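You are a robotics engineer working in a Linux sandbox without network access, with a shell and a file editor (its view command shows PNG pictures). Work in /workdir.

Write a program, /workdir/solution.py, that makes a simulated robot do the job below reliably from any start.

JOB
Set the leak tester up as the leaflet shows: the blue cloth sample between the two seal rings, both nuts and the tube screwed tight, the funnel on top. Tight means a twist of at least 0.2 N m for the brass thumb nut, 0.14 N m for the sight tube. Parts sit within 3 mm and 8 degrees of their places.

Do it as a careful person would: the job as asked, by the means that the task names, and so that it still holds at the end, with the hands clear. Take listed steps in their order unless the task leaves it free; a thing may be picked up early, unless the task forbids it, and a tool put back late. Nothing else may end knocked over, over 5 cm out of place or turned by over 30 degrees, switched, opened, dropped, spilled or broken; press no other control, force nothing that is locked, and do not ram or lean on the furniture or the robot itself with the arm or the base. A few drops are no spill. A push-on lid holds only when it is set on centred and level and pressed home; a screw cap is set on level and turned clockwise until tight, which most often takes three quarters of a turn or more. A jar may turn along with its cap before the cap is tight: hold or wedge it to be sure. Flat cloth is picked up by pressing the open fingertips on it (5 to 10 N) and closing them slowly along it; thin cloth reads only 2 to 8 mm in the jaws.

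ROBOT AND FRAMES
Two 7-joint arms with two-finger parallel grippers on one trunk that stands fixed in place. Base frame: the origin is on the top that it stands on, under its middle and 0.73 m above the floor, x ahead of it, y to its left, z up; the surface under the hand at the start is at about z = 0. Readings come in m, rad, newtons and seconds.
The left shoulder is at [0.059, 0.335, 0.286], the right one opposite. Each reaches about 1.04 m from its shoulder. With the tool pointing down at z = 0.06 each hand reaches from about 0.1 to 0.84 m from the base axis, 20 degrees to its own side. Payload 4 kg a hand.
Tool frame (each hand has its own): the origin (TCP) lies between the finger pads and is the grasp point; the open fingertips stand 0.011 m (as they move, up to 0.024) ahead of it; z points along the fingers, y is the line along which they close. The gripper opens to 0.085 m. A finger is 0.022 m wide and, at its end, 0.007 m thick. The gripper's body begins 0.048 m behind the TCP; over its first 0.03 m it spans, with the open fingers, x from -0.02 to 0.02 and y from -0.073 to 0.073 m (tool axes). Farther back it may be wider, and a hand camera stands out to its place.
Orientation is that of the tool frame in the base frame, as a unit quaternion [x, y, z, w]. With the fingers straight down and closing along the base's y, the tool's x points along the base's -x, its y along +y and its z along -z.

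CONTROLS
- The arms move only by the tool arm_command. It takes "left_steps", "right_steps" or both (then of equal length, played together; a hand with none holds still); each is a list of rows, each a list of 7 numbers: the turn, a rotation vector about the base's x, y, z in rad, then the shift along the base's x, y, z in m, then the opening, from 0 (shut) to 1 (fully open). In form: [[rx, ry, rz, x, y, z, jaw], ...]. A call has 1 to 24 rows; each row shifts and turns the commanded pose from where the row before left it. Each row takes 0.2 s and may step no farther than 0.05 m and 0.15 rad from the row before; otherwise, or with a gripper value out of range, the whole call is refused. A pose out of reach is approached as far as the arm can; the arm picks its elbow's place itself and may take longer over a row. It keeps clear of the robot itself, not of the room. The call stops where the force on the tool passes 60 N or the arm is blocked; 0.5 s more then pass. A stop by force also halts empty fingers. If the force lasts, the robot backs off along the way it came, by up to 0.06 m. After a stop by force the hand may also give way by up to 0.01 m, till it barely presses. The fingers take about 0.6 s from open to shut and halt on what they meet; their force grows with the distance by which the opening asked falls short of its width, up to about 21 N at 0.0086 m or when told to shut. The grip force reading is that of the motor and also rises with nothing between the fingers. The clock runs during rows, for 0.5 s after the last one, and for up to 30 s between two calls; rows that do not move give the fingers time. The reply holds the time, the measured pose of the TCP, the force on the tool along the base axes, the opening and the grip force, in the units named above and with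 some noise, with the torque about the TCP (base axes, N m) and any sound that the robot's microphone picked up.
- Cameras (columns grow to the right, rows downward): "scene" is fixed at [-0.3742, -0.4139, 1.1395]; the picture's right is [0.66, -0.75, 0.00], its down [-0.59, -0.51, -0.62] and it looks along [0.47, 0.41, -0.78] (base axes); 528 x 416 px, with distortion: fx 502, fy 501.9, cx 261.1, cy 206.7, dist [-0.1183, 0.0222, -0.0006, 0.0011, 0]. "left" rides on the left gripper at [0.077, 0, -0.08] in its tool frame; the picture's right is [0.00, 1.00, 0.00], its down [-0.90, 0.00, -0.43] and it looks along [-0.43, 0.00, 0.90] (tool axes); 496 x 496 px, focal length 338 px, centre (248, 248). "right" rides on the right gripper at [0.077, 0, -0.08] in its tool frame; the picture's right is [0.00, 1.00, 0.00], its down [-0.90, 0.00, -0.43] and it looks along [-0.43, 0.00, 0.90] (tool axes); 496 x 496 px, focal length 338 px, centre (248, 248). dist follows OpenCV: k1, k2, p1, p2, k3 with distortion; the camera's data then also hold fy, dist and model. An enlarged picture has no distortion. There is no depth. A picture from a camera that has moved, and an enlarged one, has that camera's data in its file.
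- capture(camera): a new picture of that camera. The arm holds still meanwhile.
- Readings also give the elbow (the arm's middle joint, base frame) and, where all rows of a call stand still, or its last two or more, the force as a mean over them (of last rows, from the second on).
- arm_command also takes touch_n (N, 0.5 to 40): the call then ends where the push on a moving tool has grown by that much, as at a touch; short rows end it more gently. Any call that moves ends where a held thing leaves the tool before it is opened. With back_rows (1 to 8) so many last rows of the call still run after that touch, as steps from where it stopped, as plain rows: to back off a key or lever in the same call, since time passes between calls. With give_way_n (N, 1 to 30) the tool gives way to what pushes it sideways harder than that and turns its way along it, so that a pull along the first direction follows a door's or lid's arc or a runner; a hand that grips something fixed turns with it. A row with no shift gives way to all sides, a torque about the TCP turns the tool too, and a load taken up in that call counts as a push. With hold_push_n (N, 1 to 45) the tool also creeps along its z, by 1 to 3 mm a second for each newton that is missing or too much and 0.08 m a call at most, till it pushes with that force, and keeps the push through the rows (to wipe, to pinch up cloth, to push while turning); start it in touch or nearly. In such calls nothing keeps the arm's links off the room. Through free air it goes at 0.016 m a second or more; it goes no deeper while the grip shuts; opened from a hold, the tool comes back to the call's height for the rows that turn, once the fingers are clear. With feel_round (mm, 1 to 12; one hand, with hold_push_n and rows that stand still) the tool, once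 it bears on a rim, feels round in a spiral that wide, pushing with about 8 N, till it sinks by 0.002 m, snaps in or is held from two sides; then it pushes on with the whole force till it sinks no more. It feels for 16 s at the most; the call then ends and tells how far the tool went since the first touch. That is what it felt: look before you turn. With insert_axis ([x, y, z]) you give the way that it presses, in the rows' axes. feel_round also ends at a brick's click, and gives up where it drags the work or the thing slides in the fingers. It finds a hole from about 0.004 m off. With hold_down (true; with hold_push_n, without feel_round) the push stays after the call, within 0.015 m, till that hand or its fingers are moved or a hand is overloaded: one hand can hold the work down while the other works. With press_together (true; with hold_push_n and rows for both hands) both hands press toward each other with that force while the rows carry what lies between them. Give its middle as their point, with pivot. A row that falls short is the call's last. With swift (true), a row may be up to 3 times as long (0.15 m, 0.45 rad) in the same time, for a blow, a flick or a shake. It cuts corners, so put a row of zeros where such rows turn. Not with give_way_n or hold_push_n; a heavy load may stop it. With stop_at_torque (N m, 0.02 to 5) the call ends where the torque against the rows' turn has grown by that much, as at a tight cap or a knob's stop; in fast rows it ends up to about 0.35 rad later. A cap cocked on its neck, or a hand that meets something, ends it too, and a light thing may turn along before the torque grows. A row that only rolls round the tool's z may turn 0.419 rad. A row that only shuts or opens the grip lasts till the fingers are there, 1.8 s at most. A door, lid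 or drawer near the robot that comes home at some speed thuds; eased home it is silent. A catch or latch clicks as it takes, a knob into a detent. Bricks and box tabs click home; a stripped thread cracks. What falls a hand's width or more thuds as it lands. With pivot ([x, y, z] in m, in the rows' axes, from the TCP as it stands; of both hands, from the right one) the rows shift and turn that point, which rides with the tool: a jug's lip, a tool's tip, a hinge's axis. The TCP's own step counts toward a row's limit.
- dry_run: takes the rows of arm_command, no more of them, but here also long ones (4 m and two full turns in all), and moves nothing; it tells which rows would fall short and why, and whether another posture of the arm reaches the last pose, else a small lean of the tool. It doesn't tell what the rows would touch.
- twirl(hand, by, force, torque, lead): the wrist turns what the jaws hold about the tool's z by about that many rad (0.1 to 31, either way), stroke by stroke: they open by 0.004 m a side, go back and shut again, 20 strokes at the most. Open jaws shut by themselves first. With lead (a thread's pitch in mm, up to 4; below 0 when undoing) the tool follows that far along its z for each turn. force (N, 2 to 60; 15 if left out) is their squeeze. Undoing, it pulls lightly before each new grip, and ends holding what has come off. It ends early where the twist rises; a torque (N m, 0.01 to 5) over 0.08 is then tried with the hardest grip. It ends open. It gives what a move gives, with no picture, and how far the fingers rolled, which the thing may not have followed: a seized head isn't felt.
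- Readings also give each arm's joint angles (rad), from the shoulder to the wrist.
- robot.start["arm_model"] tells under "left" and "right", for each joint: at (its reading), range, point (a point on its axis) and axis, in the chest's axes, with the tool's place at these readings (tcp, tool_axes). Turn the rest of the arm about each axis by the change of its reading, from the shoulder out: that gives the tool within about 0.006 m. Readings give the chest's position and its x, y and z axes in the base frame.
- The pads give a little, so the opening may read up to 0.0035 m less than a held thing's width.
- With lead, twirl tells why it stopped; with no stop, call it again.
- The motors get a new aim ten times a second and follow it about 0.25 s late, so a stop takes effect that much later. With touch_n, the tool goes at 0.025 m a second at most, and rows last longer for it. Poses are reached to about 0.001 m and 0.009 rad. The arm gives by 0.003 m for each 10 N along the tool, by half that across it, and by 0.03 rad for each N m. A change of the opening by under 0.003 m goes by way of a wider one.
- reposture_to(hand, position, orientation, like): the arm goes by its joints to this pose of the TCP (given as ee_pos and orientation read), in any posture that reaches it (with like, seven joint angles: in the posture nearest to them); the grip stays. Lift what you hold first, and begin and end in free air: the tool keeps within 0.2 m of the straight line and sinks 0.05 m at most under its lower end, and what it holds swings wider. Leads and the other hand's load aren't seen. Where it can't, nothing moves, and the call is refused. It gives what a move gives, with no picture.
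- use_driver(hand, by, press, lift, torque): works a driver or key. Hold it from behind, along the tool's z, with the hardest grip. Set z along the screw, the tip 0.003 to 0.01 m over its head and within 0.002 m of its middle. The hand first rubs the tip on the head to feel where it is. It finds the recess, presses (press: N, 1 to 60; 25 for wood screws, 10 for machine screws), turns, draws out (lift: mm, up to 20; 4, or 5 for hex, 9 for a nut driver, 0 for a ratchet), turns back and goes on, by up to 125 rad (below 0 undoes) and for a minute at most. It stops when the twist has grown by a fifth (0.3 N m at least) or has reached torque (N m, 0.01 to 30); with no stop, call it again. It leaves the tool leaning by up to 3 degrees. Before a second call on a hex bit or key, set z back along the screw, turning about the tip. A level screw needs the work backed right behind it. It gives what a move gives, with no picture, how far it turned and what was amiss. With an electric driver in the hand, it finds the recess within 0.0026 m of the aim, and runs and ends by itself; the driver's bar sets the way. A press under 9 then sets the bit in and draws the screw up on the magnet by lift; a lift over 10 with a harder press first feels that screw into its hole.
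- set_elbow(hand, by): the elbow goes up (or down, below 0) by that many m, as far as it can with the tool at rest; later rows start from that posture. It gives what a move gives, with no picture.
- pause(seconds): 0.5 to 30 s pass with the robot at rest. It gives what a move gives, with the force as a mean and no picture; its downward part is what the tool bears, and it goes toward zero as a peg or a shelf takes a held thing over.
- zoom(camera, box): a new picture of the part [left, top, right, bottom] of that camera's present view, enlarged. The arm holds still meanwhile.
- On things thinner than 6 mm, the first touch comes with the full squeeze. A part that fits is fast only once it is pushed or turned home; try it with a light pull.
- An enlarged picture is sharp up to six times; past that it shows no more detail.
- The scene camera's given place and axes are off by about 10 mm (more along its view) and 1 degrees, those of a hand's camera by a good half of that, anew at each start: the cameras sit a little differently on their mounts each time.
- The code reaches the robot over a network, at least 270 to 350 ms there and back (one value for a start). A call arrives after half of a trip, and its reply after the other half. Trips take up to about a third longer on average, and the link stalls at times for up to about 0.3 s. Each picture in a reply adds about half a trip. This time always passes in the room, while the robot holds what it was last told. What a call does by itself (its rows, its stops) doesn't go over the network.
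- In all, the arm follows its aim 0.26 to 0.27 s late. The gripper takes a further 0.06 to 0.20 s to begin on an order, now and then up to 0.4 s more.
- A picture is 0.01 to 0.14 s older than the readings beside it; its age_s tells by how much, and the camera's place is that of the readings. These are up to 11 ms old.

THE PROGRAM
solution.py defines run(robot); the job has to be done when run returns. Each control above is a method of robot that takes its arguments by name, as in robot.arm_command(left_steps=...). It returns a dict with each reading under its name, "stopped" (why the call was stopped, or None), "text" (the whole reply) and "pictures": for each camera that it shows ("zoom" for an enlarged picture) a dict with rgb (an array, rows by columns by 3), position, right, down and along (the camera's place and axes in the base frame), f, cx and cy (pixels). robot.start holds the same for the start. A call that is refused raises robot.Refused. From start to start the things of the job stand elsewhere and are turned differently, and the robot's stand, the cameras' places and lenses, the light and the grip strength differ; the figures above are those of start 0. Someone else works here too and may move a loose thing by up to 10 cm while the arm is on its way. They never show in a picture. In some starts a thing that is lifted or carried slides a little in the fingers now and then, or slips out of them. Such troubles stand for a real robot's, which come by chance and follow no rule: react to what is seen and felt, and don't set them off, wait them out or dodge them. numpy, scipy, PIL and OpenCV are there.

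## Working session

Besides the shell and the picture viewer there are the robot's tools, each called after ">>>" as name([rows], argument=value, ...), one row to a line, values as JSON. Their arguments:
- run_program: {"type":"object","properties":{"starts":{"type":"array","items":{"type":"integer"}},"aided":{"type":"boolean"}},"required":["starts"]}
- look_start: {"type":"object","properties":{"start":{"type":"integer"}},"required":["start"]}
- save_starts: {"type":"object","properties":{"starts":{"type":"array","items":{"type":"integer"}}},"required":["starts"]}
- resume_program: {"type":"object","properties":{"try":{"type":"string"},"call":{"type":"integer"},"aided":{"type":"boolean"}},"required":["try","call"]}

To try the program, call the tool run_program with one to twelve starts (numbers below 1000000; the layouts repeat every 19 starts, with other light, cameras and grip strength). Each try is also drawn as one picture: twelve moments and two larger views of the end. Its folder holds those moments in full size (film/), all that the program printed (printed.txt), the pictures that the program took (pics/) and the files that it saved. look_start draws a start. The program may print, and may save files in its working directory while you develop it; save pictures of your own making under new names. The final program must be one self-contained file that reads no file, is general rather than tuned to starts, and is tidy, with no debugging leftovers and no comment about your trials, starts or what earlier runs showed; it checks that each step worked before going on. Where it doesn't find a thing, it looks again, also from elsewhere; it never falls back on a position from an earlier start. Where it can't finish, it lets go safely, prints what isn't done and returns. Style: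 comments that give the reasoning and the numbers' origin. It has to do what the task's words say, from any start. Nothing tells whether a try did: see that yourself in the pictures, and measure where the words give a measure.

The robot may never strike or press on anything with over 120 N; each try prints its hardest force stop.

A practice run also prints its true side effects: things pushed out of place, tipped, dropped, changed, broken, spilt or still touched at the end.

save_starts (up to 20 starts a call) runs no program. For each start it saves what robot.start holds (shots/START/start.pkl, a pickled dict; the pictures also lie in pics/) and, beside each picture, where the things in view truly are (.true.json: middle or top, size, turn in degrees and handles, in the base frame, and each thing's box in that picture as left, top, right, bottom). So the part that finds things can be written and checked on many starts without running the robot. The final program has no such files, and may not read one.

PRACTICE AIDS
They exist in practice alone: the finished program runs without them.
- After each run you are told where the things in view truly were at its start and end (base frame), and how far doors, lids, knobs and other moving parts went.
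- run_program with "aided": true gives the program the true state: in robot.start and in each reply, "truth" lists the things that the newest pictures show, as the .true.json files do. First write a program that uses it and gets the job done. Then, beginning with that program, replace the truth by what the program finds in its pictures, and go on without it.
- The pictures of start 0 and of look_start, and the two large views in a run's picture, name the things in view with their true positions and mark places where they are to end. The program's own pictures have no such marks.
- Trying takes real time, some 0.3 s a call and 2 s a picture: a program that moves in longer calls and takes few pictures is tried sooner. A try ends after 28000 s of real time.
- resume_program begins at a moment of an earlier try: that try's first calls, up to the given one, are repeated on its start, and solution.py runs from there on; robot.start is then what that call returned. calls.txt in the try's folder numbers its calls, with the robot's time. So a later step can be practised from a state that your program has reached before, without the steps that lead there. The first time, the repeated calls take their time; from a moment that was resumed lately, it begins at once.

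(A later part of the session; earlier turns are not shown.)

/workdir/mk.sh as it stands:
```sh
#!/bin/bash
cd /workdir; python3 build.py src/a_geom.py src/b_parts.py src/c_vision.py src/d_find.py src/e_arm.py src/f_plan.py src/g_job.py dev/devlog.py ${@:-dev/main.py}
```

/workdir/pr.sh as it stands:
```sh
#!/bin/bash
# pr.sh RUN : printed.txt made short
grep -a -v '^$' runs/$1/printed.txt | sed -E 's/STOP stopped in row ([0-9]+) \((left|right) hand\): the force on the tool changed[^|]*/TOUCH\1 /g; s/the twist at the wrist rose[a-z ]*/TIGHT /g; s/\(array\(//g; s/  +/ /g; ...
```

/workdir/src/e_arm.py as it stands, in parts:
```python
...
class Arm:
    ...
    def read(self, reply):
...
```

```bash
cd /workdir && cat src/0_head.py src/e_arm.py src/f_plan.py src/h_main.py
```

```text
"""Sets the leak tester up as its leaflet shows.

The leaflet's order is: drip cup, two spacer posts, pinned plate, seal ring, sample hoop (the blue cloth),
seal ring, socket plate, two thumb nuts, sight tube, funnel. The base stays where it stands.

1. Survey. The hand cameras look all round. Each thing is found by matching the edges of a simple model of
   it, and the base, seen from several sides, serves to calibrate both cameras.
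2. Each step. A planner picks the arm and the grip. The part is measured again from close by, taken, and
   measured in the fingers; the tester is measured; the part goes down by touch, and both the height at
   which it is borne and a picture must show that it is home. Nuts and tube are turned till the twist rises.
3. Mishaps. A part that has been moved or has slipped is sought again and taken as it lies, if need be by
   standing it up on a free spot first.

Lengths are in m unless MM or a comment says otherwise, angles in rad, poses in the base frame.
"""


# ---------------------------------------------------------------- the arms

FULL_GAP = 0.085
EMPTY = 0.008       # no part is as thin as this between the pads
MOST_TWIST = 2.55   # the last joint stops at 3.05, and the elbow swings out before it gets there
DOWN = np.diag([1.0, -1.0, -1.0])       # tool axes: fingers down, camera toward +x


class Trouble(Exception):
    """A step did not go as planned."""


def tool_axes(camera_side, lean=0.0):
    """Fingers down with the camera toward that bearing; lean tips the fingers that way too."""
    return turn(Z * camera_side) @ turn(Y * -lean) @ DOWN


class Arm:
    def __init__(self, robot, side):
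        self.robot, self.side = robot, side
        start, model = robot.start, robot.start['arm_model'][side]
        joints = Pose(start['chest position'], np.transpose(start['chest axes']))([*model['point'], model['tcp']])
        self.shoulder = joints[1]
        self.upper_arm, self.forearm, self.hand = (length(joints[i + 2] - joints[i]) for i in (1, 3, 5))
        self.swivel_sense = np.sign(model['axis'][0][2])
        self.roll_sense = np.sign(np.dot(model['axis'][6], model['tool_axes'][2]))
        # The wrist's distance from the shoulder, with the elbow 0.1 rad short of its limit or bent by 0.35 rad.
        self.nearest, self.farthest = (length(self.upper_arm * X + self.forearm * heading(bend))
                                       for bend in (model['range'][3][1] - 0.1, 0.35))
        self.outward = np.sign(self.shoulder[1])
        self.mount = np.zeros(6)
        self.jaw = 1.0
        self.parked = False
        self.failures = []
        self.read(start)

    def read(self, reply):
        def reading(name):
            return reply[f'{self.side}_{name}']

        self.pose = Pose(reading('ee_pos'), Rotation.from_quat(reading('orientation')).as_matrix())
        self.gap, self.joints = reading('finger_gap'), reading('joint angles')
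        self.force, self.stopped = np.array(reading('contact_force')), reply['stopped']
        self.text = reply['text']  # DEV

    # -- kinematics, for the posture with the elbow up

    def wrist(self, pose):
        return pose.p - self.hand * pose.axis - self.shoulder

    def twist(self, pose):
        """About the last joint's angle: 0 with the camera facing away from the shoulder."""
        return wrap(bearing(self.wrist(pose)) - bearing(swing(pose.axis, -Z) @ pose.R[:, 0]))

    def strain(self, pose):
        """How awkward a pose is: about 0 to 1, infinite where the joints won't allow it."""
        wrist = self.wrist(pose)
        span, twist = length(wrist), abs(self.twist(pose))
        if not self.nearest < span < self.farthest or twist > MOST_TWIST:
            return math.inf
        out = wrist / span
        along = (self.upper_arm ** 2 - self.forearm ** 2 + span ** 2) / (2 * span)
        elbow = out * along + unit(Z - out * out[2]) * math.sqrt(self.upper_arm ** 2 - along ** 2)
        forearm, side = unit(wrist - elbow), unit(np.cross(Z, wrist))
        if math.acos(min(1, forearm @ pose.axis)) > 1.9:    # the wrist bends by 2.04 at most
            return math.inf
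        flips = np.cross(forearm, pose.axis) @ side < 0.15      # it would pass through straight
        margin = min(span - self.nearest, self.farthest - span)
        return (twist / MOST_TWIST) ** 4 + 0.1 * twist + abs(pose.axis @ side) + max(0, 0.5 - margin / 0.05) + flips

    def failed_at(self, pose):
        """How often something has gone wrong at or over a pose like this one."""
        return sum(length((bad.p - pose.p)[:2]) < 0.04 and length(turn_of(bad.R @ pose.R.T)) < 0.4
                   for bad in self.failures)

    def misgivings(self, pose):
        """Makes the next try differ: a little after one failure, and at any cost after three."""
        return 0.8 * self.failed_at(pose) ** 3

    def posed(self, azimuth, radius, height, twist=0.0, pointing=-Z):
        """The pose with the wrist at that azimuth and radius from the shoulder and the TCP at that height."""
        p = self.shoulder + heading(azimuth) * radius + self.hand * pointing
        return Pose((p[0], p[1], height), swing(-Z, pointing) @ tool_axes(azimuth - twist))

    def route(self, start, goal, height, pull_in):
        """Poses from start to goal: up to height, round the shoulder as the joints would go, and down.

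        The wrist stays within its reach, and the hand never turns through its last joint's stop.
        """
        def coordinates(pose):
            wrist = self.wrist(pose)
            azimuth = wrap(bearing(wrist))
            return np.r_[azimuth, length(wrist[:2]), pose.p[2], self.twist(pose), turn(Z * -azimuth) @ pose.axis]

        def pose_at(c):
            pointing = turn(Z * c[0]) @ unit(c[4:])
            rise = c[2] - self.hand * pointing[2] - self.shoulder[2]
            least, most = (math.sqrt(max(span ** 2 - rise ** 2, 0.01)) for span in (self.nearest, self.farthest))
            return self.posed(c[0], min(max(c[1], least), most), c[2], c[3], pointing)

        a, b = coordinates(start), coordinates(goal)
        if start is self.pose:
            a[3] += 2 * math.pi * round((self.joints[6] * self.roll_sense - a[3]) / (2 * math.pi))
        high_a, high_b = a.copy(), b.copy()
        high_a[2], high_b[2] = max(a[2], height), max(b[2], height)
        middle = (high_a + high_b) / 2
        middle[1] -= pull_in
        poses = [start]
        for c, d in itertools.pairwise((a, high_a, middle, high_b, b)):
            one, other = pose_at(c), pose_at(d)
            # 0.15 m and 0.6 rad a second: gentle enough for a part that is held by its rim.
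            n = math.ceil(max(length(other.p - one.p) / 0.03, abs(d[0] - c[0]) * c[1] / 0.03,
                              (abs(d[0] - c[0] - d[3] + c[3]) + length(d[4:] - c[4:])) / 0.12) - 1e-6)
            poses += [pose_at(c + (d - c) * (i + 1) / n) for i in range(n)]
            if n and d is not middle:
                poses.append(poses[-1])     # the arm lags by a row: let it finish a leg before the next
        return poses + [goal]

    def rows(self, poses, jaw=None):
        jaw = self.jaw if jaw is None else jaw
        return [[*map(float, turn_of(b.R @ a.R.T)), *map(float, b.p - a.p), jaw] for a, b in itertools.pairwise(poses)]

    def can_follow(self, poses):
        """Asks the robot, which also knows its own body and the other arm."""
        some = [poses[i] for i in np.unique(np.linspace(0, len(poses) - 1, 25).round().astype(int))]
        try:
            text = self.robot.dry_run(**{f'{self.side}_steps': self.rows(some)})['text']
            if 'every row is in reach' not in text: dev('DRY', self.side, text[:200])  # DEV
            return 'every row is in reach' in text
        except self.robot.Refused:
            return False

    # -- moves

    def play(self, rows, **options):
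        for i in range(0, len(rows), 24):
            self.read(self.robot.arm_command(**{f'{self.side}_steps': rows[i:i + 24]}, **options))
            if self.stopped: dev('STOP', self.stopped[:100])  # DEV
            if self.jaw == 0 and (self.gap < EMPTY or 'left the tool' in (self.stopped or '')):
                raise Trouble('the fingers are empty')
            if self.stopped:
                break

    def still(self, count):
        return [[0.0] * 6 + [self.jaw]] * count

    def follow(self, poses, rest=2, **options):
        """Goes through the poses in steps just under a row's limits, then rests for so many rows."""
        fine = [poses[0]]
        for pose in poses[1:]:
            last = fine[-1]
            shift, rotation = pose.p - last.p, turn_of(pose.R @ last.R.T)
            n = max(1, math.ceil(length(shift) / 0.045), math.ceil(length(rotation) / 0.14))
            fine += [last.moved(shift * (i + 1) / n, rotation * (i + 1) / n) for i in range(n)]
        self.play(self.rows(fine) + self.still(rest), **options)

    def straight(self, goal, step=0.02, rest=1, **options):
        shift, rotation = goal.p - self.pose.p, turn_of(goal.R @ self.pose.R.T)
        n = max(1, math.ceil(length(shift) / step))
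        self.follow([self.pose.moved(shift * i / n, rotation * i / n) for i in range(n + 1)], rest, **options)

    def settle(self, goal, across, up, tries=8):
        """Each move ends up to a millimetre off, but the readings tell by how much: correct till it is close."""
        force = self.force
        for _ in range(tries):
            shift, rotation = goal.p - self.pose.p, turn_of(goal.R @ self.pose.R.T)
            if length(rotation) < 0.007:    # the arm turns no truer than that
                rotation *= 0
                if length(shift[:2]) < across and abs(shift[2]) < up:
                    return
            self.follow([self.pose, self.pose.moved(0.8 * shift, 0.8 * rotation)], rest=1)
            if length(self.force - force) > 6:      # it bears on something
                return

    def wound_up(self, by):
        """With the upper arm upright, the first and third joints wind up against each other till one is at
        its stop. After a far lean the wrist may stay bent backward."""
        return abs(self.joints[2]) > by or self.joints[5] < 0

    def unwind(self):
        """Sets the joints back to their usual posture and leaves the tool where it is."""
        like = [bearing(self.wrist(self.pose)) * self.swivel_sense, 0.3, 0.0, self.joints[3], 0.0, abs(self.joints[5]),
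                self.twist(self.pose) * self.roll_sense]
        try:
            before = np.round(self.joints, 1)  # DEV
            self.read(self.robot.reposture_to(hand=self.side, position=self.pose.p.tolist(), like=[*map(float, like)],
                                              orientation=Rotation.from_matrix(self.pose.R).as_quat().tolist()))
            dev('unwind', before, np.round(self.joints, 1), self.stopped or '')  # DEV
        except self.robot.Refused:
            dev('unwind refused')  # DEV
            pass    # it can go on as it is, and is tried again at the next pose

    def open_to(self, gap):
        self.jaw = min(1.0, max(0.0, gap / FULL_GAP))
        self.play(self.still(2))

    # -- pictures

    def look(self, point=None, half_width=None):
        """A picture of the whole view, or enlarged about a point."""
        if point is None:
            picture = self.robot.capture(camera=self.side)['pictures'][self.side]
        else:
            whole = self.robot.start['pictures'][self.side]
            size = whole['rgb'].shape[0]
            c = (self.pose * CAMERA * Pose(self.mount[:3], turn(self.mount[3:]))).local(point)
            half = min(max(whole['f'] * half_width / c[2], size / 12), size / 2)     # sharp up to six times
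            u, v = np.clip(c[:2] / c[2] * whole['f'] + (whole['cx'], whole['cy']), half, size - half)
            box = [int(round(edge)) for edge in (u - half, v - half, u + half, v + half)]
            picture = self.robot.zoom(camera=self.side, box=box)['pictures']['zoom']
        return self.view(picture)

    def view(self, picture):
        view = View(picture, self.pose, self.gap, self.mount)
        LOG.append(dict(picture=picture, side=self.side, pose=(self.pose.p, self.pose.R), gap=self.gap, mount=self.mount.copy(), tag=TAG[0]))  # DEV
        return view


# ---------------------------------------------------------------- planning

WIDE = 16 * MM          # the jaws open this much wider than the part to take it ...
NARROW = 8 * MM         # ... and this much on the tester, or where there is no room for more
RISE = 0.055            # the hand comes down from this height, and leaves so
PAD = 11 * MM           # half a finger's width
NO_WAY = math.inf, None
LEANS = np.arange(-31, 32) * 0.1    # of the fingers against the part's axis: all the way round
# Where else a long part can be gripped, from the usual place.
OFF_CENTRE = {'sight tube': (Z * -0.045, Z * -0.085), 'pinned plate': (X * 0.035, X * -0.035),
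              'socket plate': (X * 0.035, X * -0.035)}


class Plan(typing.NamedTuple):
    arm: Arm
    pose: Pose          # the part's, among those in which it looks the same
    grip: Pose          # the tool in the part's frame
    play: float
    rest: Pose = None   # how it is to be left on a free spot, unless it is seated at once


def width(name):
    return GRIPS[name][0] * MM


def tilt_of(tool):
    return math.acos(np.clip(-tool.axis[2], -1, 1))


def way_out(tool):
    """Upward, as far as that keeps a part midway between the fingers."""
    return unit(Z - tool.R[:, 1] * tool.R[2, 1])


def grip_on(name, lean=0.0, rests=(), play=WIDE):
    """The tool's pose in the part's frame: it closes along the part's y and leans about that line.

    It is drawn back till the fingertips clear the floor when the part rests in each of those poses.
    None if that leaves under 3 mm of the part's axis between the pads.
    """
    size, low, high, tips = np.array(GRIPS[name]) * MM
    R, end = tool_axes(0.0, lean), fingertip(size)
    grip = Pose(Z * (tips + PAD) + R[:, 2] * (PAD - end), R)
    if not rests:
        return grip
    corners = [(x, side * y / 2, fingertip(gap)) for x in (-PAD, PAD) for side in (-1, 1)
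               for gap, y in ((size, size), (size + play, size + play + 14 * MM))]
    for pose in rests:
        out, floor = way_out(pose * grip), min((SHAPES[name].skin @ pose.R[2]).min(), 0) + pose.p[2]
        grip = grip.moved(out @ pose.R / out[2] * max(0, floor + 0.4 * MM - (pose * grip)(corners)[:, 2].min()))
    x, _, z = grip.local(np.outer(np.arange(low, high, MM), Z)).T
    return grip if ((abs(x) < PAD - MM) & (z < end) & (z > end - 0.035)).sum() >= 3 else None


def fouls_hand(name, grip):
    """Whether a part gripped like that would meet the hand behind the fingers."""
    return HAND_BODY.distance(grip.local(SHAPES[name].skin)) < 4 * MM


def too_low(tool):
    """Whether the hand leans so far that its body or camera would come near the table."""
    return tool(HAND_BODY.corners)[:, 2].min() < 0.012


def spins(name, pose):
    """The poses in which the part looks the same; for a round one, beginning with its y level."""
    if 'plate' in name:
        return [pose, pose * level(0, 0, 0, math.pi)]
    return [pose * level(0, 0, 0, bearing(pose.R[2]) + i * math.pi / 12) for i in range(24)]


def cheapest(options, further=lambda way: 0):
    """The best of the options (cost, way) once further(way), which is slow to work out, is added."""
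    best = NO_WAY
    for cost, way in sorted(options, key=lambda option: option[0]):
        if cost >= best[0]:
            break
        best = min(best, (cost + further(way), way), key=lambda option: option[0])
    return best


class Space:
    """The free space of the bench, with some things left out."""

    def __init__(self, bench, *without):
        self.points = np.vstack([pose(shape.skin) for shape, pose in bench.bodies(*without)])
        self.walls = bench.walls()

    def clearance(self, tool, gap, load=None, from_above=False):
        """Between the hand, with a load (shape, pose in the tool's frame), and the things or the wall.

        To a hand that comes from above, only what reaches higher than its fingertips matters.
        """
        hand = hand_shape(round(gap / MM))
        corners = tool(hand.corners)
        clear = min(((point - corners) @ into).min() for point, into in self.walls) if self.walls else 1.0
        points = self.points[self.points[:, 2] > corners[:, 2].min() - 0.3 * MM] if from_above else self.points
        for shape, pose in [(hand, tool)] + ([(load[0].crate, tool * load[1])] if load else []):
            local = pose.local(points)
            near = ((local > shape.low - 0.03) & (local < shape.high + 0.03)).all(1)
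            clear = min(clear, shape.distance(local[near]))
        return clear

    def tightness(self, tool, gap):
        """What speaks against bringing the open hand down to this pose. The hand's shape is taken
        generously and it comes down by touch, so a graze is dear but not ruled out."""
        clear = min(self.clearance(tool.moved(way_out(tool) * h), gap, from_above=True) for h in (0, RISE / 2, RISE))
        return math.inf if clear < -1.5 * MM else 3 * max(0, 1 - clear / (12 * MM)) ** 2 + 8 * (clear < 1.5 * MM)


def effort(arm, tool):
    """What speaks against this pose for the arm."""
    return max(arm.strain(tool), arm.strain(tool.moved(Z * RISE))) + arm.misgivings(tool) + tilt_of(tool) ** 2


class Planner:
    """Chooses how to bring a part to its seat.

    Parts go onto the tester with the fingers straight down. A part that no arm can both take and seat
    like that (it lies on its side, or too near one shoulder or too far from the other) is first stood
    on a free spot of the table. One that is upside down or hemmed in is laid on its side there before
    that (a plate: stood on its end), or if need be as it lies.
    """

    def __init__(self, bench, arms, thing, seat):
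        self.bench, self.arms, self.thing, self.name = bench, arms, thing, thing.name
        self.space = Space(bench, thing)
        grip = grip_on(self.name)
        self.seatings = {arm: cheapest([(effort(arm, pose * grip), pose) for pose in spins(self.name, seat)],
                                       lambda pose: self.space.tightness(pose * grip, width(self.name) + NARROW))
                         for arm in arms}
        self.takers = {arm: cost for arm, (cost, pose) in self.seatings.items() if pose}
        self.upright, self.over = resting(self.name, 0), resting(self.name, math.pi)
        self.halfway = [resting(self.name, LOOKS[self.name].halfway) * level(0, 0, 0, a) for a in (0, math.pi)]

    def takings(self, at, leans, rest=None, play=WIDE, shifts=(0,)):
        """The ways (cost, plan) to grip the part at that pose, as far as the table and the arms' joints go.

        The fingers tilt by 1.2 at most and their closing line by 0.64, else the hand would lie on the table.
        """
        poses = [pose for pose in spins(self.name, at) if abs(pose.R[2, 1]) < 0.6]
        for lean in leans:
            usual = grip_on(self.name, lean)
            tilt = tilt_of(rest * usual) if rest else 0.0
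            for pose in poses if tilt < 1.2 else ():
                middle = tilt_of(pose * usual) < 1.2 and grip_on(self.name, lean, (pose, rest or pose), play)
                for grip in [middle.moved(shift) for shift in shifts if middle]:
                    for arm in () if too_low(pose * grip) or too_low((rest or pose) * grip) else self.arms:
                        cost = effort(arm, pose * grip) + 2 * abs(pose.R[2, 1]) + tilt ** 2 + 0.3 * arm.parked
                        yield cost, Plan(arm, pose, grip, play, rest)

    def tightness(self, plan):
        if fouls_hand(self.name, plan.grip):
            return math.inf
        return self.space.tightness(plan.pose * plan.grip, width(self.name) + plan.play)

    def spots(self):
        """Free places where an arm that can seat the part can take it."""
        grid = np.array([(x, y, 0) for x in np.arange(0.1, 0.6, 0.025) for y in np.arange(-0.3, 0.5, 0.025)])
        rooms = cKDTree(self.space.points[:, :2]).query(grid[:, :2])[0] - self.thing.shape.high[1]
        base, grip, spots = self.bench.one('base').pose.p, grip_on(self.name), []
        takers = self.takers or dict.fromkeys(self.arms, 0.0)
        for p, room in zip(grid, rooms):
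            if room > 0.025 and self.bench.inside(p) > 0.03:
                cost = min(effort(arm, level(*p, bearing(p - arm.shoulder)) * grip) + takers[arm] for arm in takers)
                spots.append((cost + 20 * max(0, 0.06 - room) + length(p - base) + length(p - self.thing.pose.p), p))
        return sorted(spots, key=lambda spot: spot[0])[:40]

    @functools.cache
    def places(self, rest):
        return [(cost, level(*p, i * math.pi / 6) * rest) for cost, p in self.spots for i in range(12)]

    @functools.cache
    def dead_end(self, pose):
        """Whether the part, left like that, could not well be turned on. A ring sinks flat by itself."""
        if pose.axis[2] > 0.9 or not LOOKS[self.name].tilts[1:]:
            return False
        onward = self.halfway if pose.axis[2] < -0.9 else [self.upright]
        ways = (way for rest in onward for way in self.takings(pose, LEANS, rest))
        return not any(cost < 4 and cost + self.tightness(plan) < 4 for cost, plan in ways)

    def spot_for(self, arm, grip, rest):
        """The best free place to leave the part in that pose of rest: (cost, the part's pose)."""
        def tightness(end):
            gap, load = width(self.name) + WIDE, (self.thing.shape, grip.inverse())
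            if self.space.clearance(end * grip, gap, load) < 0.015 or self.dead_end(end):
                return math.inf
            return self.space.tightness(end * grip, gap)

        options = [(cost + effort(arm, end * grip), end) for cost, end in self.places(rest)]
        return cheapest(sorted(options, key=lambda option: option[0])[:100], tightness)

    def relay(self, rests, *choices):
        """The best way to one of these poses of rest on a free spot."""
        def further(plan):
            cost = self.tightness(plan)
            return cost if cost == math.inf else cost + self.spot_for(plan.arm, plan.grip, plan.rest)[0]

        options = [option for rest in rests for option in self.takings(self.thing.pose, LEANS, rest, *choices)]
        reachable = sorted((option for option in options if option[0] < math.inf), key=lambda option: option[0])
        free = (option for option in reachable if self.tightness(option[1]) < math.inf)
        return cheapest(itertools.islice(free, 12), further)

    def drag(self):
        """For a part that can't be gripped: which arm puts its shut fingers on its middle or into its bore,
        in which pose, and the shift that draws it farthest from the other things.

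        Where something overhangs the part, the hand leans away from that or touches nearer the free side.
        """
        skin, others = self.thing.pose(self.thing.shape.skin), cKDTree(self.space.points)

        def room(shift):
            return sum(np.minimum(others.query(skin + shift * k)[0], 0.03).sum() for k in (0.3, 0.6, 1))

        shift = max((heading(i * math.pi / 8) * 0.04 for i in range(16)), key=room)
        rim, options = max(skin, key=shift.dot) - self.thing.middle, []
        for aside, lean, i in itertools.product((0 * rim, shift / 10, rim / 2, rim), (0, 0.3, 0.6), range(24)):
            R = turn(np.cross(Z, unit(shift)) * lean) @ tool_axes(i * math.pi / 12)
            tool = Pose(self.thing.middle + aside - R[:, 2] * fingertip(0), R)
            tool = tool.moved(Z * (skin[:, 2].max() - tool(hand_shape(0).corners)[:, 2].min()))
            options += [(effort(arm, tool) + effort(arm, tool.moved(shift)) + 200 * length(aside[:2]),
                         (arm, tool, shift)) for arm in self.arms]
        return cheapest(options, lambda way: sum(self.space.tightness(way[1].moved(shift * k), 0) for k in (0, 1)))[1]

    def best(self):
        """(cost, plan). Standing the part up counts 2 more; each handling before that, the 8 that it may cost."""
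        options = [(cost + self.seatings[plan.arm][0] + (plan.play < WIDE), plan) for play in (WIDE, NARROW)
                   for cost, plan in self.takings(self.thing.pose, [0.0], None, play)]
        best = cheapest(options, self.tightness)
        up, shifts = self.thing.pose.axis[2], (0, *OFF_CENTRE.get(self.name, ()))
        upright = [self.upright] if up > -0.5 else []
        for more, rests, *choices in ((2, upright), (4, upright, NARROW, shifts),
                                      (10, self.halfway if up < 0.8 else [], NARROW, shifts),
                                      (18, [self.over] if up < -0.5 else [], NARROW, shifts)):
            if self.takers and best[0] > min(self.takers.values()) + more + 1:
                cost, plan = self.relay(rests, *choices)
                best = cheapest([best, (cost + more, plan)])
        return best


def run(robot):
    Job(robot).run()
```

```bash
cd /workdir && python3 - <<'E'
s=open('dev/m_s2.py').read()
i=s.index('SALT=0')
s=s[:i]+'''SALT=0;LIMIT=2600
RINGS={4:2,5:2,6:3},6
MODES={(0.368,0.383):({4:3,5:2,6:3},6),(0.351,0.283):RINGS,(0.321,0.293):RINGS,(0.3,0.301):({7:2,8:3},8),(0.383,0.275):({10:3,11:2},11),(0.366,0.369):({0:2,1:2,2:2,3:2},3),
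 (0.337,0.33):({10:2,11:2},11),(0.299,0.318):RINGS}
'''
open('dev/m_s2.py','w').write(s)
E
./mk.sh dev/m_s2.py && python3 -c "import solution"
```

```text
(no output)
```

>>> run_program(starts=[2,3,6,10,12,18], aided=true)

```text
start 2: the program ran to its end; ended at 2606 s after 1305 calls; force stops 0; side effects: none; picture: runs/025_start2/film.png
truly, at the start (base frame, m): tester base middle [0.258, 0.151, 0.049], turned 46.0 degrees; drip cup middle [0.425, 0.483, 0.013], turned 86.0 degrees; spacer post middle [0.148, 0.306, 0.02], turned -164.0 degrees; spacer post middle [0.41, 0.125, 0.02], turned -141.0 degrees; pinned plate middle [0.324, 0.361, 0.011], turned 90.0 degrees; seal ring middle [0.16, -0.059, 0.019], turned -60.0 degrees; seal ring middle [0.23, -0.18, 0.019], turned -60.0 degrees; sample hoop middle [0.195, -0.119, 0.019], turned -60.0 degrees; socket plate middle [0.553, 0.551, 0.011], turned -142.0 degrees; funnel middle [0.282, -0.122, 0.034], turned -60.0 degrees; brass thumb nut middle [0.42, 0.242, 0.007], turned -9.0 degrees; brass thumb nut middle [0.428, 0.384, 0.007], turned -46.0 degrees; sight tube middle [0.215, -0.029, 0.078], turned 139.0 degrees; tester leaflet middle [0.569, 0.18, 0.133], turned -90.0 degrees; parts board middle [0.227, -0.101, 0.014], turned -60.0 degrees
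truly, at the end (base frame, m): tester base middle [0.258, 0.151, 0.049], turned 46.0 degrees; drip cup middle [0.257, 0.152, 0.028], turned 73.0 degrees; spacer post middle [0.216, 0.108, 0.035], turned -170.0 degrees; pinned plate middle [0.258, 0.151, 0.066], turned 46.0 degrees; seal ring middle [0.259, 0.152, 0.067], turned -5.0 degrees; seal ring middle [0.326, 0.12, 0.011], turned 152.0 degrees; sample hoop middle [0.259, 0.152, 0.072], turned 10.0 degrees; socket plate middle [0.553, 0.551, 0.011], turned -142.0 degrees; funnel middle [0.281, -0.122, 0.034], turned -60.0 degrees; brass thumb nut middle [0.42, 0.242, 0.007], turned -9.0 degrees; brass thumb nut middle [0.428, 0.384, 0.007], turned -46.0 degrees; sight tube middle [0.215, -0.029, 0.078], turned 139.0 degrees; parts board middle [0.226, -0.101, 0.014], turned -60.0 degrees; tester leaflet middle [0.569, 0.18, 0.133], turned -90.0 degrees
d finds no way to [0.18 0.25 0.09]; 310 right hand finds no way to [0.1  0.08 0.09]; 313 right hand finds no way to [0.1  0.18 0.09]; 533 SLIP; seal ring@([-8, -84, 3], 180); 598 SLIP; seal ring@([9, -54, 18], 0); 687 SLIP; seal ring@([16, -57, 16], 139); 832 SLIP; sample hoop@([21, -126, 3], 0); 902 SLIP; sample hoop@([-10, -42, 24], 163); 957 no hand can take sample hoop where it lies; sample hoop@([-11, -47, 22], 167); 1023 fingers are empty; sample hoop@([-29, -67, 12], 153); 1090 fingers are empty; sample hoop@([-24, -67, 12], 153); 1153 fingers are empty; sample hoop@([-27, -66, 12], 153); 1208 fingers were held up on their way to sample hoop; sample hoop@([-27, -66, 12], 153); 1265 fingers were held up on their way to sample hoop; sample hoop@([-27, -66, 12], 153); 1333 fingers were held up on their way to sample hoop; sample hoop@([-27, -66, 12], 153); 1395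 fingers were held up on their way to sample hoop; sample hoop@([-27, -66, 12], 153); 1451 fingers were held up on their way to sample hoop; sample hoop@([-27, -66, 12], 153); 1507 fingers were held up on their way to sample hoop; sample hoop@([-27, -66, 12], 153); 1568 fingers were held up on their way to sample hoop; sample hoop@([-27, -66, 12], 153); 1631 fingers were held up on their way to sample hoop; sample hoop@([-27, -66, 12], 153); 1703 fingers were held up on their way to sample hoop; sample hoop@([-27, -66, 12], 153); 1774 fingers were held up on their way to sample hoop; sample hoop@([-27, -66, 12], 153); 1831 fingers were held up on their way to sample hoop; sample hoop@([-27, -66, 12], 153); 1896 fingers were held up on their way to sample hoop; sample hoop@([-27, -66, 12], 153); 1956 fingers were held up on their way to sample hoop; sample hoop@([-27, -66, 12], 153); 2014 fingers were held up on their way to sample hoop; sample hoop@([-27, -66, 12], 153); 2077 fingers were held up on their way to sample hoop; sample hoop@([-27, -66, 12], 153); 2155 fingers were held up on their way to sample hoop; sample hoop@([-27, -66, 12], 153); 2214 fingers were held up on their way to sample hoop; sample hoop@([-27, -66, 12], 153); 2272 fingers were held up on their way to sample hoop; sample hoop@([-27, -66, 12], 153); 2331 fingers were held up on their way to sample hoop; sample hoop@([-27, -66, 12], 153); 2389 fingers were held up on their way to sample hoop; sample hoop@([-27, -66, 12], 153); 2448 fingers were held up on their way to sample hoop; sample hoop@([-27, -66, 12], 153); enough

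start 3: the program ran to its end; ended at 1435 s after 651 calls; force stops 0; side effects: none; picture: runs/025_start3/film.png
truly, at the start (base frame, m): tester base middle [0.255, 0.097, 0.049], turned -82.0 degrees; spacer post middle [0.11, 0.121, 0.02], turned -135.0 degrees; spacer post middle [0.355, 0.254, 0.02], turned 114.0 degrees; pinned plate middle [0.106, 0.518, 0.011], turned 36.0 degrees; seal ring middle [0.178, -0.139, 0.019], turned -60.0 degrees; seal ring middle [0.247, -0.261, 0.019], turned -60.0 degrees; sample hoop middle [0.212, -0.2, 0.019], turned -60.0 degrees; socket plate middle [0.434, 0.483, 0.011], turned 176.0 degrees; funnel middle [0.299, -0.202, 0.034], turned -60.0 degrees; brass thumb nut middle [0.347, 0.303, 0.007], turned -62.0 degrees; brass thumb nut middle [0.376, 0.358, 0.007], turned 83.0 degrees; sight tube middle [0.218, -0.084, 0.078], turned 169.0 degrees; tester leaflet middle [0.516, 0.042, 0.133], turned -87.0 degrees; parts board middle [0.244, -0.182, 0.014], turned -60.0 degrees
truly, at the end (base frame, m): tester base middle [0.256, 0.097, 0.049], turned -82.0 degrees; drip cup middle [0.256, 0.097, 0.028], turned -92.0 degrees; spacer post middle [0.264, 0.038, 0.035], turned 104.0 degrees; pinned plate middle [0.256, 0.098, 0.066], turned -82.0 degrees; socket plate middle [0.255, 0.097, 0.089], turned 99.0 degrees; funnel middle [0.377, 0.081, 0.022], turned -138.0 degrees; sight tube middle [0.255, 0.097, 0.158], turned -5.0 degrees
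                                                                                                                                                                                                                                                                                                                                                                                                                                                                                                                                                                                                                                                                                                                                                                                                                                                                                                                                                                                                                                                                                                                                                                                                                                                                                                                                                                                                                                                                                                                                                                                                                                                                                                                                                                                                                                                                                                                                                                                                                                                                                                                                                                                                                                                                                                                                                                                                                fitted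 9 tight 1 736 SLIP; 741 SLIP; sight tube@([177, 110, 15], 90); 861 sight tube is not where it was; sight tube@([-63, 135, 15], 90); 1154 SLIP; funnel@([-35, -118, 22], 180)

start 6: the program ran to its end; ended at 2314 s after 1189 calls; force stops 0; side effects: lt nut0 is still touched; picture: runs/025_start6/film.png
truly, at the start (base frame, m): tester base middle [0.197, 0.167, 0.049], turned -73.0 degrees; drip cup middle [0.275, 0.348, 0.013], turned 48.0 degrees; spacer post middle [0.355, 0.089, 0.02], turned 26.0 degrees; spacer post middle [0.344, 0.231, 0.02], turned 23.0 degrees; pinned plate middle [0.221, 0.496, 0.011], turned -115.0 degrees; seal ring middle [0.202, -0.082, 0.019], turned -82.0 degrees; seal ring middle [0.223, -0.221, 0.019], turned -82.0 degrees; sample hoop middle [0.212, -0.152, 0.019], turned -82.0 degrees; socket plate middle [0.068, 0.541, 0.011], turned -85.0 degrees; funnel middle [0.295, -0.229, 0.03], turned -162.0 degrees; brass thumb nut middle [0.354, 0.291, 0.007], turned -89.0 degrees; brass thumb nut middle [0.37, 0.348, 0.007], turned -100.0 degrees; sight tube middle [0.321, 0.048, 0.015], turned -178.0 degrees; tester leaflet middle [0.519, 0.13, 0.133], turned -90.0 degrees; parts board middle [0.249, -0.146, 0.014], turned -82.0 degrees
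truly, at the end (base frame, m): tester base middle [0.197, 0.167, 0.049], turned -73.0 degrees; drip cup middle [0.197, 0.166, 0.028], turned 50.0 degrees; spacer post middle [0.214, 0.109, 0.035], turned 24.0 degrees; pinned plate middle [0.196, 0.167, 0.066], turned -73.0 degrees; sample hoop middle [0.195, 0.168, 0.071], turned 2.0 degrees; socket plate middle [0.196, 0.167, 0.089], turned -74.0 degrees; funnel middle [0.295, -0.229, 0.03], turned -162.0 degrees; brass thumb nut middle [0.214, 0.109, 0.101], turned -115.0 degrees; brass thumb nut middle [0.37, 0.348, 0.007], turned -100.0 degrees; sight tube middle [0.305, 0.04, 0.015], turned -166.0 degrees; parts board middle [0.249, -0.146, 0.014], turned -82.0 degrees; tester leaflet middle [0.519, 0.13, 0.133], turned -90.0 degrees
                                                                                                                                                                                                                                                                                                                                                                                                                                                                                                                                                                                                                                                                                                                                                                                                                                                                                                                                                                                                                                                                                                                                                                                                                                                                                                                                                                                                                                                                                                                                                                                                                                                            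                                                                                                                                                                                                                                                                                                         fitted 8 tight 0 848 SLIP; socket plate@([8, -100, 11], 180); 956 fingers were held up on their way to socket plate; socket plate@[]; 1075 socket plate is not where it was; socket plate@([-65, -122, 11], 180); 1297 SLIP; socket plate@([1, -112, 11], 180); 1411 socket plate is not where it was; socket plate@([-84, -120, 11], 180); 1528 socket plate is not where it was; socket plate@([99, -108, 11], 180); 1741 seal ring has left its place; seal ring@([5, -68, 12], 154); 1934 SLIP; thumb nut@([-51, -10, 97], 20); 2159 SLIP; thumb nut@([-57, -22, 90], 6); 2232 SLIP; thumb nut@([-62, -18, 90], 6); enough

start 10: the program ran to its end; ended at 1864 s after 838 calls; force stops 0; side effects: lt tube on the floor; picture: runs/025_start10/film.png
truly, at the start (base frame, m): tester base middle [0.349, 0.223, 0.049], turned 76.0 degrees; drip cup middle [0.474, 0.18, 0.013], turned -71.0 degrees; spacer post middle [0.447, 0.505, 0.02], turned 54.0 degrees; spacer post middle [0.205, 0.182, 0.02], turned -153.0 degrees; pinned plate middle [0.178, 0.473, 0.011], turned 44.0 degrees; seal ring middle [0.233, -0.046, 0.019], turned -85.0 degrees; seal ring middle [0.246, -0.185, 0.019], turned -85.0 degrees; sample hoop middle [0.239, -0.116, 0.019], turned -85.0 degrees; socket plate middle [0.301, 0.644, 0.011], turned 23.0 degrees; funnel middle [0.315, -0.187, 0.031], turned -161.0 degrees; brass thumb nut middle [0.375, 0.479, 0.007], turned -166.0 degrees; brass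 thumb nut middle [0.494, 0.486, 0.007], turned -17.0 degrees; sight tube middle [0.233, 0.078, 0.015], turned -173.0 degrees; parts board middle [0.276, -0.112, 0.014], turned -85.0 degrees; tester leaflet middle [0.619, 0.23, 0.133], turned -90.0 degrees
truly, at the end (base frame, m): tester base middle [0.349, 0.223, 0.049], turned 76.0 degrees; spacer post middle [0.335, 0.165, 0.035], turned -20.0 degrees; pinned plate middle [0.349, 0.224, 0.066], turned -104.0 degrees; sample hoop middle [0.348, 0.225, 0.071], turned -53.0 degrees; socket plate middle [0.349, 0.224, 0.089], turned -104.0 degrees; funnel middle [0.315, -0.187, 0.031], turned -161.0 degrees; brass thumb nut middle [0.375, 0.479, 0.007], turned -166.0 degrees; brass thumb nut middle [0.494, 0.486, 0.007], turned -17.0 degrees; sight tube middle [-0.285, 0.402, -0.715], turned 115.0 degrees; black elastic spool middle [0.33, -0.835, 0.026], turned -90.0 degrees; white elastic spool middle [0.425, -0.835, 0.026], turned -90.0 degrees
                                                                                                                                                                                                                                                                                                                                                                                                                                                                                                                                                                                                                                                                                                                                                                                                                                                                                                                                                                                                                                                                                                                                                                                                                                                                                                                                                                                                                                  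                                                                                                                                                                                                                                                                                                                                                                                                                                                                                                                                                                                                                                                                                                                                                                                                                                                                                                                                                                                                  fitted 8 tight 0 299 fingers are empty; spacer post@([-79, 119, 20], 0); 849 SLIP; sight tube@([147, 438, 15], 90); 1207 SLIP; sight tube@([14, 660, -715], 90)

start 12: the program ran to its end; ended at 2552 s after 1366 calls; force stops 0; side effects: none; picture: runs/025_start12/film.png
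truly, at the start (base frame, m): tester base middle [0.242, 0.208, 0.049], turned -164.0 degrees; drip cup middle [0.483, 0.134, 0.013], turned -86.0 degrees; spacer post middle [0.346, 0.072, 0.02], turned -115.0 degrees; spacer post middle [0.422, 0.087, 0.02], turned 147.0 degrees; pinned plate middle [0.245, 0.393, 0.011], turned -169.0 degrees; seal ring middle [0.326, -0.072, 0.019], turned -128.0 degrees; seal ring middle [0.24, -0.183, 0.019], turned -128.0 degrees; sample hoop middle [0.283, -0.127, 0.019], turned -128.0 degrees; socket plate middle [0.498, 0.467, 0.011], turned -79.0 degrees; funnel middle [0.314, -0.208, 0.034], turned -128.0 degrees; brass thumb nut middle [0.429, 0.024, 0.007], turned -2.0 degrees; brass thumb nut middle [0.526, 0.217, 0.007], turned -91.0 degrees; sight tube middle [0.369, -0.137, 0.078], turned -128.0 degrees; parts board middle [0.312, -0.15, 0.014], turned -128.0 degrees; tester leaflet middle [0.621, -0.048, 0.133], turned -90.0 degrees
truly, at the end (base frame, m): tester base middle [0.242, 0.208, 0.049], turned -164.0 degrees; drip cup middle [0.242, 0.207, 0.028], turned -67.0 degrees; spacer post middle [0.301, 0.226, 0.035], turned -113.0 degrees; spacer post middle [0.185, 0.192, 0.035], turned 178.0 degrees; pinned plate middle [0.221, 0.286, 0.034], turned 130.0 degrees; seal ring middle [0.166, 0.22, 0.018], turned 35.0 degrees; seal ring middle [0.247, 0.211, 0.051], turned -115.0 degrees; sample hoop middle [0.283, -0.128, 0.019], turned -127.0 degrees; socket plate middle [0.498, 0.467, 0.011], turned -79.0 degrees; funnel middle [0.314, -0.208, 0.034], turned -127.0 degrees; brass thumb nut middle [0.429, 0.024, 0.007], turned -2.0 degrees; brass thumb nut middle [0.526, 0.217, 0.007], turned -91.0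 degrees; sight tube middle [0.369, -0.137, 0.078], turned -127.0 degrees; parts board middle [0.311, -0.15, 0.014], turned -127.0 degrees
                                                                                                                                                                                                                                                                                                                                                                                                                                                                                                                                                                                                                                                                                                                                                                                                                                                                                                                                                                                                                                                                                                                                                                                                                                                                                                 fitted 4 tight 0 528 SLIP; seal ring@([6, -16, 67], 0); 622 SLIP; seal ring@([4, -14, 67], 0); 752 seal ring stops -12 mm above its place; 787 seal ring does not sit as it should; seal ring@([0, 10, 58], 26); 1329 seal ring does not sit as it should; seal ring@([-2, 55, 42], 17); 1840 seal ring stops -7 mm above its place; 1903 fingers are empty; seal ring@([-2, 56, 42], 17); 2030 seal ring stops -5 mm above its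 place; 2115 seal ring stops -6 mm above its place; 2147 seal ring stops -7 mm above its place; 2230 seal ring stops -8 mm above its place; 2282 seal ring stops -6 mm above its place; 2367 seal ring stops -6 mm above its place; 2381 fingers are empty; seal ring@([-71, 33, 18], 180); 2473 right hand finds no way to [0.24 0.21 0.14]; 2477 right hand finds no way to [0.24 0.21 0.14]; 2481 right hand finds no way to [0.27 0.07 0.06]; 2486 right hand finds no way to [0.24 0.21 0.14]; 2489 right hand finds no way to [0.22 0.05 0.06]; 2494 right hand finds no way to [0.24 0.21 0.14]; 2498 right hand finds no way to [0.32 0.07 0.06]; 2502 right hand finds no way to [0.24 0.21 0.14]; 2506 right hand finds no way to [0.15 0.05 0.06]; 2510 right hand finds no way to [0.24 0.21 0.14]; 2514 right hand finds no way to [ 0.22 -0.    0.06]

start 18: the program ran to its end; ended at 1417 s after 720 calls; force stops 0; side effects: none; picture: runs/025_start18/film.png
truly, at the start (base frame, m): tester base middle [0.28, 0.117, 0.049], turned -108.0 degrees; drip cup middle [0.439, 0.008, 0.013], turned -145.0 degrees; spacer post middle [0.334, 0.34, 0.02], turned 126.0 degrees; spacer post middle [0.432, 0.282, 0.02], turned 3.0 degrees; pinned plate middle [0.191, 0.333, 0.011], turned 100.0 degrees; seal ring middle [0.257, -0.058, 0.019], turned -101.0 degrees; seal ring middle [0.231, -0.196, 0.019], turned -101.0 degrees; sample hoop middle [0.244, -0.127, 0.019], turned -101.0 degrees; socket plate middle [0.439, 0.49, 0.011], turned -175.0 degrees; funnel middle [0.309, -0.185, 0.034], turned -101.0 degrees; brass thumb nut middle [0.433, 0.149, 0.007], turned 90.0 degrees; brass thumb nut middle [0.365, 0.256, 0.007], turned -83.0 degrees; sight tube middle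 [0.33, -0.062, 0.078], turned -121.0 degrees; tester leaflet middle [0.617, 0.125, 0.133], turned -92.0 degrees; parts board middle [0.28, -0.134, 0.014], turned -101.0 degrees
truly, at the end (base frame, m): tester base middle [0.28, 0.117, 0.049], turned -108.0 degrees; drip cup middle [0.28, 0.118, 0.028], turned 153.0 degrees; spacer post middle [0.299, 0.175, 0.035], turned 108.0 degrees; spacer post middle [0.262, 0.06, 0.035], turned -110.0 degrees; pinned plate middle [0.28, 0.118, 0.066], turned 72.0 degrees; seal ring middle [0.257, -0.058, 0.019], turned -101.0 degrees; seal ring middle [0.231, -0.196, 0.019], turned -101.0 degrees; sample hoop middle [0.244, -0.127, 0.019], turned -101.0 degrees; socket plate middle [0.439, 0.49, 0.011], turned -175.0 degrees; funnel middle [0.309, -0.185, 0.034], turned -101.0 degrees; brass thumb nut middle [0.433, 0.149, 0.007], turned 90.0 degrees; sight tube middle [0.33, -0.062, 0.078], turned -121.0 degrees; parts board middle [0.28, -0.134, 0.014], turned -101.0 degrees; tester leaflet middle [0.617, 0.125, 0.133], turned -92.0 degrees
                                                                                                                                                                                                                                                                                                                                                                                                                                                                                                                                                                                                                                                                                                                                                                                                                                                                                                                                                                                                                                                                                                                                                                                                                                                                                                                                          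                                                                                                                                                                                                                                                                                                                                                                                                                                                                                                                                                                                                                                                                                                                                                                                                       fitted 4 tight 0 186 SLIP; drip cup@([-12, -35, 32], 12); 258 SLIP; drip cup@([-12, -40, 31], 10); 383 SLIP; spacer post@([-22, -31, 35], 0); 454 spacer post is not where it was; spacer post@([-22, -31, 35], 0); 737 SLIP; spacer post@([-35, -47, 24], 91); 923 SLIP; spacer post@([154, 39, 9], 90); 1044 SLIP; spacer post@([86, -48, 35], 0); 1184 SLIP; pinned plate@([1, 70, 21], 19); 1315 SLIP; pinned plate@([-2, 80, 19], 17); enough
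```

```bash
cd /workdir; ./pr.sh 025_start2 | grep -n -a "SLIP sample hoop" ; ./pr.sh 025_start2 | sed -n '1,400p' | cut -c1-420 | awk 'NR>=1' | tail -n +1 | grep -a -n "" | sed -n '1,200p' | grep -a -A26 "SLIP sample hoop" | tail -32
```

```text
22:SLIP sample hoop d 31 [0. -1. 129.] | sample hoop: SLIP
25:SLIP sample hoop d 34 [-0. 2. 117.] | sample hoop: SLIP
22:SLIP sample hoop d 31 [0. -1. 129.] | sample hoop: SLIP
23:examined [0.362 0.079 0.003] [0.362 0.079 0.003] [0. -0. 1.] 1.15 | TRUE sample hoop@([21, -126, 3], 0) | 
24:865 sample hoop left cost 0.3 lean 0.0 | found [-0. -0.1 0.] z 0.0 [0. -0. 1.] 0.88 | gap 43.8 [-0.1 0.2 0.3] [0.4 -0.5 -0.2] | 
25:SLIP sample hoop d 34 [-0. 2. 117.] | sample hoop: SLIP
26:examined [0.28 0.114 0.028] [0.28 0.115 0.025] [-0.15 -0.24 0.96] 1.06 | TRUE sample hoop@([-10, -42, 24], 163) | TOUCH3 | DRAG left tilt 0.6 touch -8.5 [28. -28. 0.] | sample hoop: no hand can take the sample hoop where it lies
27:examined [0.283 0.109 0.026] [0.283 0.11 0.024] [-0.17 -0.13 0.98] 1.08 | TRUE sample hoop@([-11, -47, 22], 167) | 
28:993 sample hoop left cost 12.1 lean 0.0 | found [-0.7 -0. -0.6] z 20.8 [-0.18 -0.14 0.97] 0.86 | gap 43.5 [-0. 0. 0.2] [-0.4 0. 0.1] | STOP stopped in row 5 (left hand): the held thing left the tool; the commanded pose is now the measured o | sample hoop: the fingers are empty
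29:examined [0.285 0.084 0.014] [0.285 0.084 0.013] [0.33 -0.31 0.89] 1.09 | TRUE sample hoop@([-29, -67, 12], 153) | 
30:1058 sample hoop left cost 2.3 lean 0.0 | found [0.2 -0.6 0.5] z 11.2 [0.33 -0.31 0.89] 0.86 | sample hoop: the fingers are empty
31:examined [0.288 0.086 0.014] [0.287 0.086 0.013] [0.33 -0.31 0.89] 1.09 | TRUE sample hoop@([-24, -67, 12], 153) | 
32:1127 sample hoop left cost 2.1 lean 0.0 | found [0.2 0. -0.5] z 10.5 [0.33 -0.32 0.89] 0.85 | sample hoop: the fingers are empty
33:examined [0.287 0.086 0.015] [0.286 0.086 0.013] [0.32 -0.32 0.89] 1.01 | TRUE sample hoop@([-27, -66, 12], 153) | 
34:1191 sample hoop left cost 2.2 lean 0.0 | found [0.4 -0.6 -0.2] z 11.0 [0.33 -0.32 0.89] 0.85 | TOUCH2 | sample hoop: the fingers were held up on their way to the sample hoop
35:examined [0.286 0.086 0.013] [0.286 0.086 0.013] [0.31 -0.32 0.89] 1.01 | TRUE sample hoop@([-27, -66, 12], 153) | 
36:1245 sample hoop left cost 2.4 lean 0.0 | found [-0.3 -0.2 0.1] z 10.8 [0.36 -0.32 0.87] 0.82 | TOUCH2 | sample hoop: the fingers were held up on their way to the sample hoop
37:examined [0.286 0.086 0.014] [0.286 0.086 0.013] [0.33 -0.32 0.89] 1.02 | TRUE sample hoop@([-27, -66, 12], 153) | 
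38:1300 sample hoop right cost 2.4 lean 0.0 | found [0.6 -0.8 -0.2] z 10.8 [0.35 -0.34 0.88] 0.83 | TOUCH2 | sample hoop: the fingers were held up on their way to the sample hoop
39:examined [0.287 0.086 0.013] [0.286 0.086 0.012] [0.33 -0.31 0.89] 1.02 | TRUE sample hoop@([-27, -66, 12], 153) | 
40:1372 sample hoop right cost 2.6 lean 0.0 | found [-0.1 0.6 1.1] z 10.8 [0.33 -0.32 0.89] 0.85 | TOUCH2 | sample hoop: the fingers were held up on their way to the sample hoop
41:examined [0.284 0.086 0.003] [0.287 0.086 0.013] [0.33 -0.31 0.89] 0.97 | TRUE sample hoop@([-27, -66, 12], 153) | 
42:1430 sample hoop right cost 2.8 lean 0.0 | found [0.1 0.5 0.6] z 10.8 [0.32 -0.32 0.89] 0.73 | TOUCH2 | sample hoop: the fingers were held up on their way to the sample hoop
43:examined [0.286 0.085 0.012] [0.286 0.086 0.012] [0.33 -0.31 0.89] 1.03 | TRUE sample hoop@([-27, -66, 12], 153) | 
44:1486 sample hoop right cost 3.5 lean 0.0 | found [0. -0.6 1.2] z 10.5 [0.35 -0.34 0.87] 0.84 | TOUCH2 | sample hoop: the fingers were held up on their way to the sample hoop
45:examined [0.287 0.086 0.013] [0.286 0.086 0.013] [0.33 -0.31 0.89] 0.99 | TRUE sample hoop@([-27, -66, 12], 153) | 
46:1547 sample hoop right cost 3.1 lean 0.0 | found [0.2 -0.4 0.1] z 10.5 [0.36 -0.34 0.87] 0.83 | TOUCH2 | sample hoop: the fingers were held up on their way to the sample hoop
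47:examined [0.286 0.086 0.014] [0.286 0.086 0.012] [0.33 -0.32 0.89] 1.0 | TRUE sample hoop@([-27, -66, 12], 153) | 
48:1607 sample hoop right cost 3.2 lean 0.0 | found [-0.3 0.5 0.6] z 10.6 [0.33 -0.32 0.89] 0.84 | TOUCH2 | sample hoop: the fingers were held up on their way to the sample hoop
49:unwind [0.6 0.7 -1. 1.3 0.6 1.5 0.4] [1.2 0.5 0.1 1.3 -0.1 1.4 0.9] | examined [0.284 0.086 0.003] [0.286 0.086 0.012] [0.32 -0.31 0.89] 1.02 | TRUE sample hoop@([-27, -66, 12], 153) | 
50:1670 sample hoop left cost 3.6 lean 0.0 | found [-0.1 0.1 1.6] z 10.9 [0.33 -0.33 0.89] 0.87 | TOUCH2 | sample hoop: the fingers were held up on their way to the sample hoop
51:examined [0.286 0.086 0.014] [0.286 0.086 0.013] [0.32 -0.32 0.89] 1.06 | TRUE sample hoop@([-27, -66, 12], 153) | 
```

```bash
cd /workdir && ./pr.sh 025_start3 | tail -12 | cut -c1-900
```

```text
SLIP sight tube d 63 [1. -1. 122.] | sight tube: SLIP
examined [0.122 0.257 0.015] [0.122 0.257 0.015] [0.55 -0.84 0.] 1.1 | TRUE sight tube@([177, 110, 15], 90) | 
776 sight tube right relay cost 7.2 lean 0.9 | found [-0.5 0.1 0.] z 15.0 [0.54 -0.84 0.] 0.58 | gap 30.2 [0. 0. -0.] [-0.9 -0.8 0.6] | hold [0.2 -0. -0.4] 0.05 | slid [-14.5 0. -0.3] 0.0 0.12 | press -4.9 [-0.6 0.3 -0.7] | 
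852 sight tube right cost 0.1 lean 0.0 | found [0.2 4.8 0.] z 0.0 [-0. 0. 1.] 0.09 | sight tube: the sight tube is not where it was
examined [0.13 0.016 0.015] [0.13 0.016 0.015] [0.48 0.87 0.] 0.97 | TRUE sight tube@([-63, 135, 15], 90) | 
900 sight tube right relay cost 8.1 lean -1.0 narrow | found [-0.1 0.4 0.] z 15.0 [0.49 0.87 0.] 0.55 | gap 29.7 [-0.2 0.1 0.1] [0.2 0.3 -0.4] | hold [-0.1 0.3 -0.2] 0.6 | press 0.1 [0.4 -0.1 2.3] | 
959 sight tube right cost 0.1 lean 0.0 | found [0.2 0.9 0.] z 0.0 [0. -0. 1.] 0.72 | gap 29.1 [-0.3 0.3 -0.7] [-0.6 1. 0.4] | hold [-0. 0. 0.] 0.66 | tester [-0.1 0.6] 0.002 0.66 | press 94.1 [0.3 -1.1 4.7] | twirl 89.4/89.5 13.0 6 | twirl 88.1/87.7 TIGHT 5.4 4 | seated [0.2 0.5] 0.86 | 
1111 funnel right cost 0.2 lean 0.0 | found [0.8 0.4 0.9] z 12.9 [-0.01 0. 1.] 0.79 | gap 56.0 [-0.9 0.1 -0.3] [0.1 -0.1 -0.1] | tester [0. 1.] 0.010 0.66 | 
SLIP funnel d 63 [-17. -30. 258.] | funnel: SLIP
unwind [0.1 -0.1 1. 2. 0.1 1.3 0.9] [-1.2 -0. -0.2 1.9 -0. 1.3 1.] | examined [0.379 0.081 0.022] [0.378 0.076 -0.018] [0.03 0.27 0.96] 0.44 | examined [0.354 0.101 0.043] [0.354 0.101 0.043] [-0.03 -0.1 0.99] 0.0 | unwind [-2.4 0.3 -1.7 1.9 0.3 1.3 0.6] [-1.6 -0. -0.5 1.9 -0. 1.3 1.] | unwind [-1.3 -0.2 -1.1 2. -0.3 1. 0.3] [-0.2 -0.1 -0.2 2. -0. 1. 0.1] | WARY 13 | WARY 7 | TRUE funnel@([-35, -118, 22], 180) | Stopped: the funnel is nowhere to be seen
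Not done: fit the funnel
 fitted 9 tight 1 736 SLIP; 741 SLIP; sight tube@([177, 110, 15], 90); 861 sight tube is not where it was; sight tube@([-63, 135, 15], 90); 1154 SLIP; funnel@([-35, -118, 22], 180)
```

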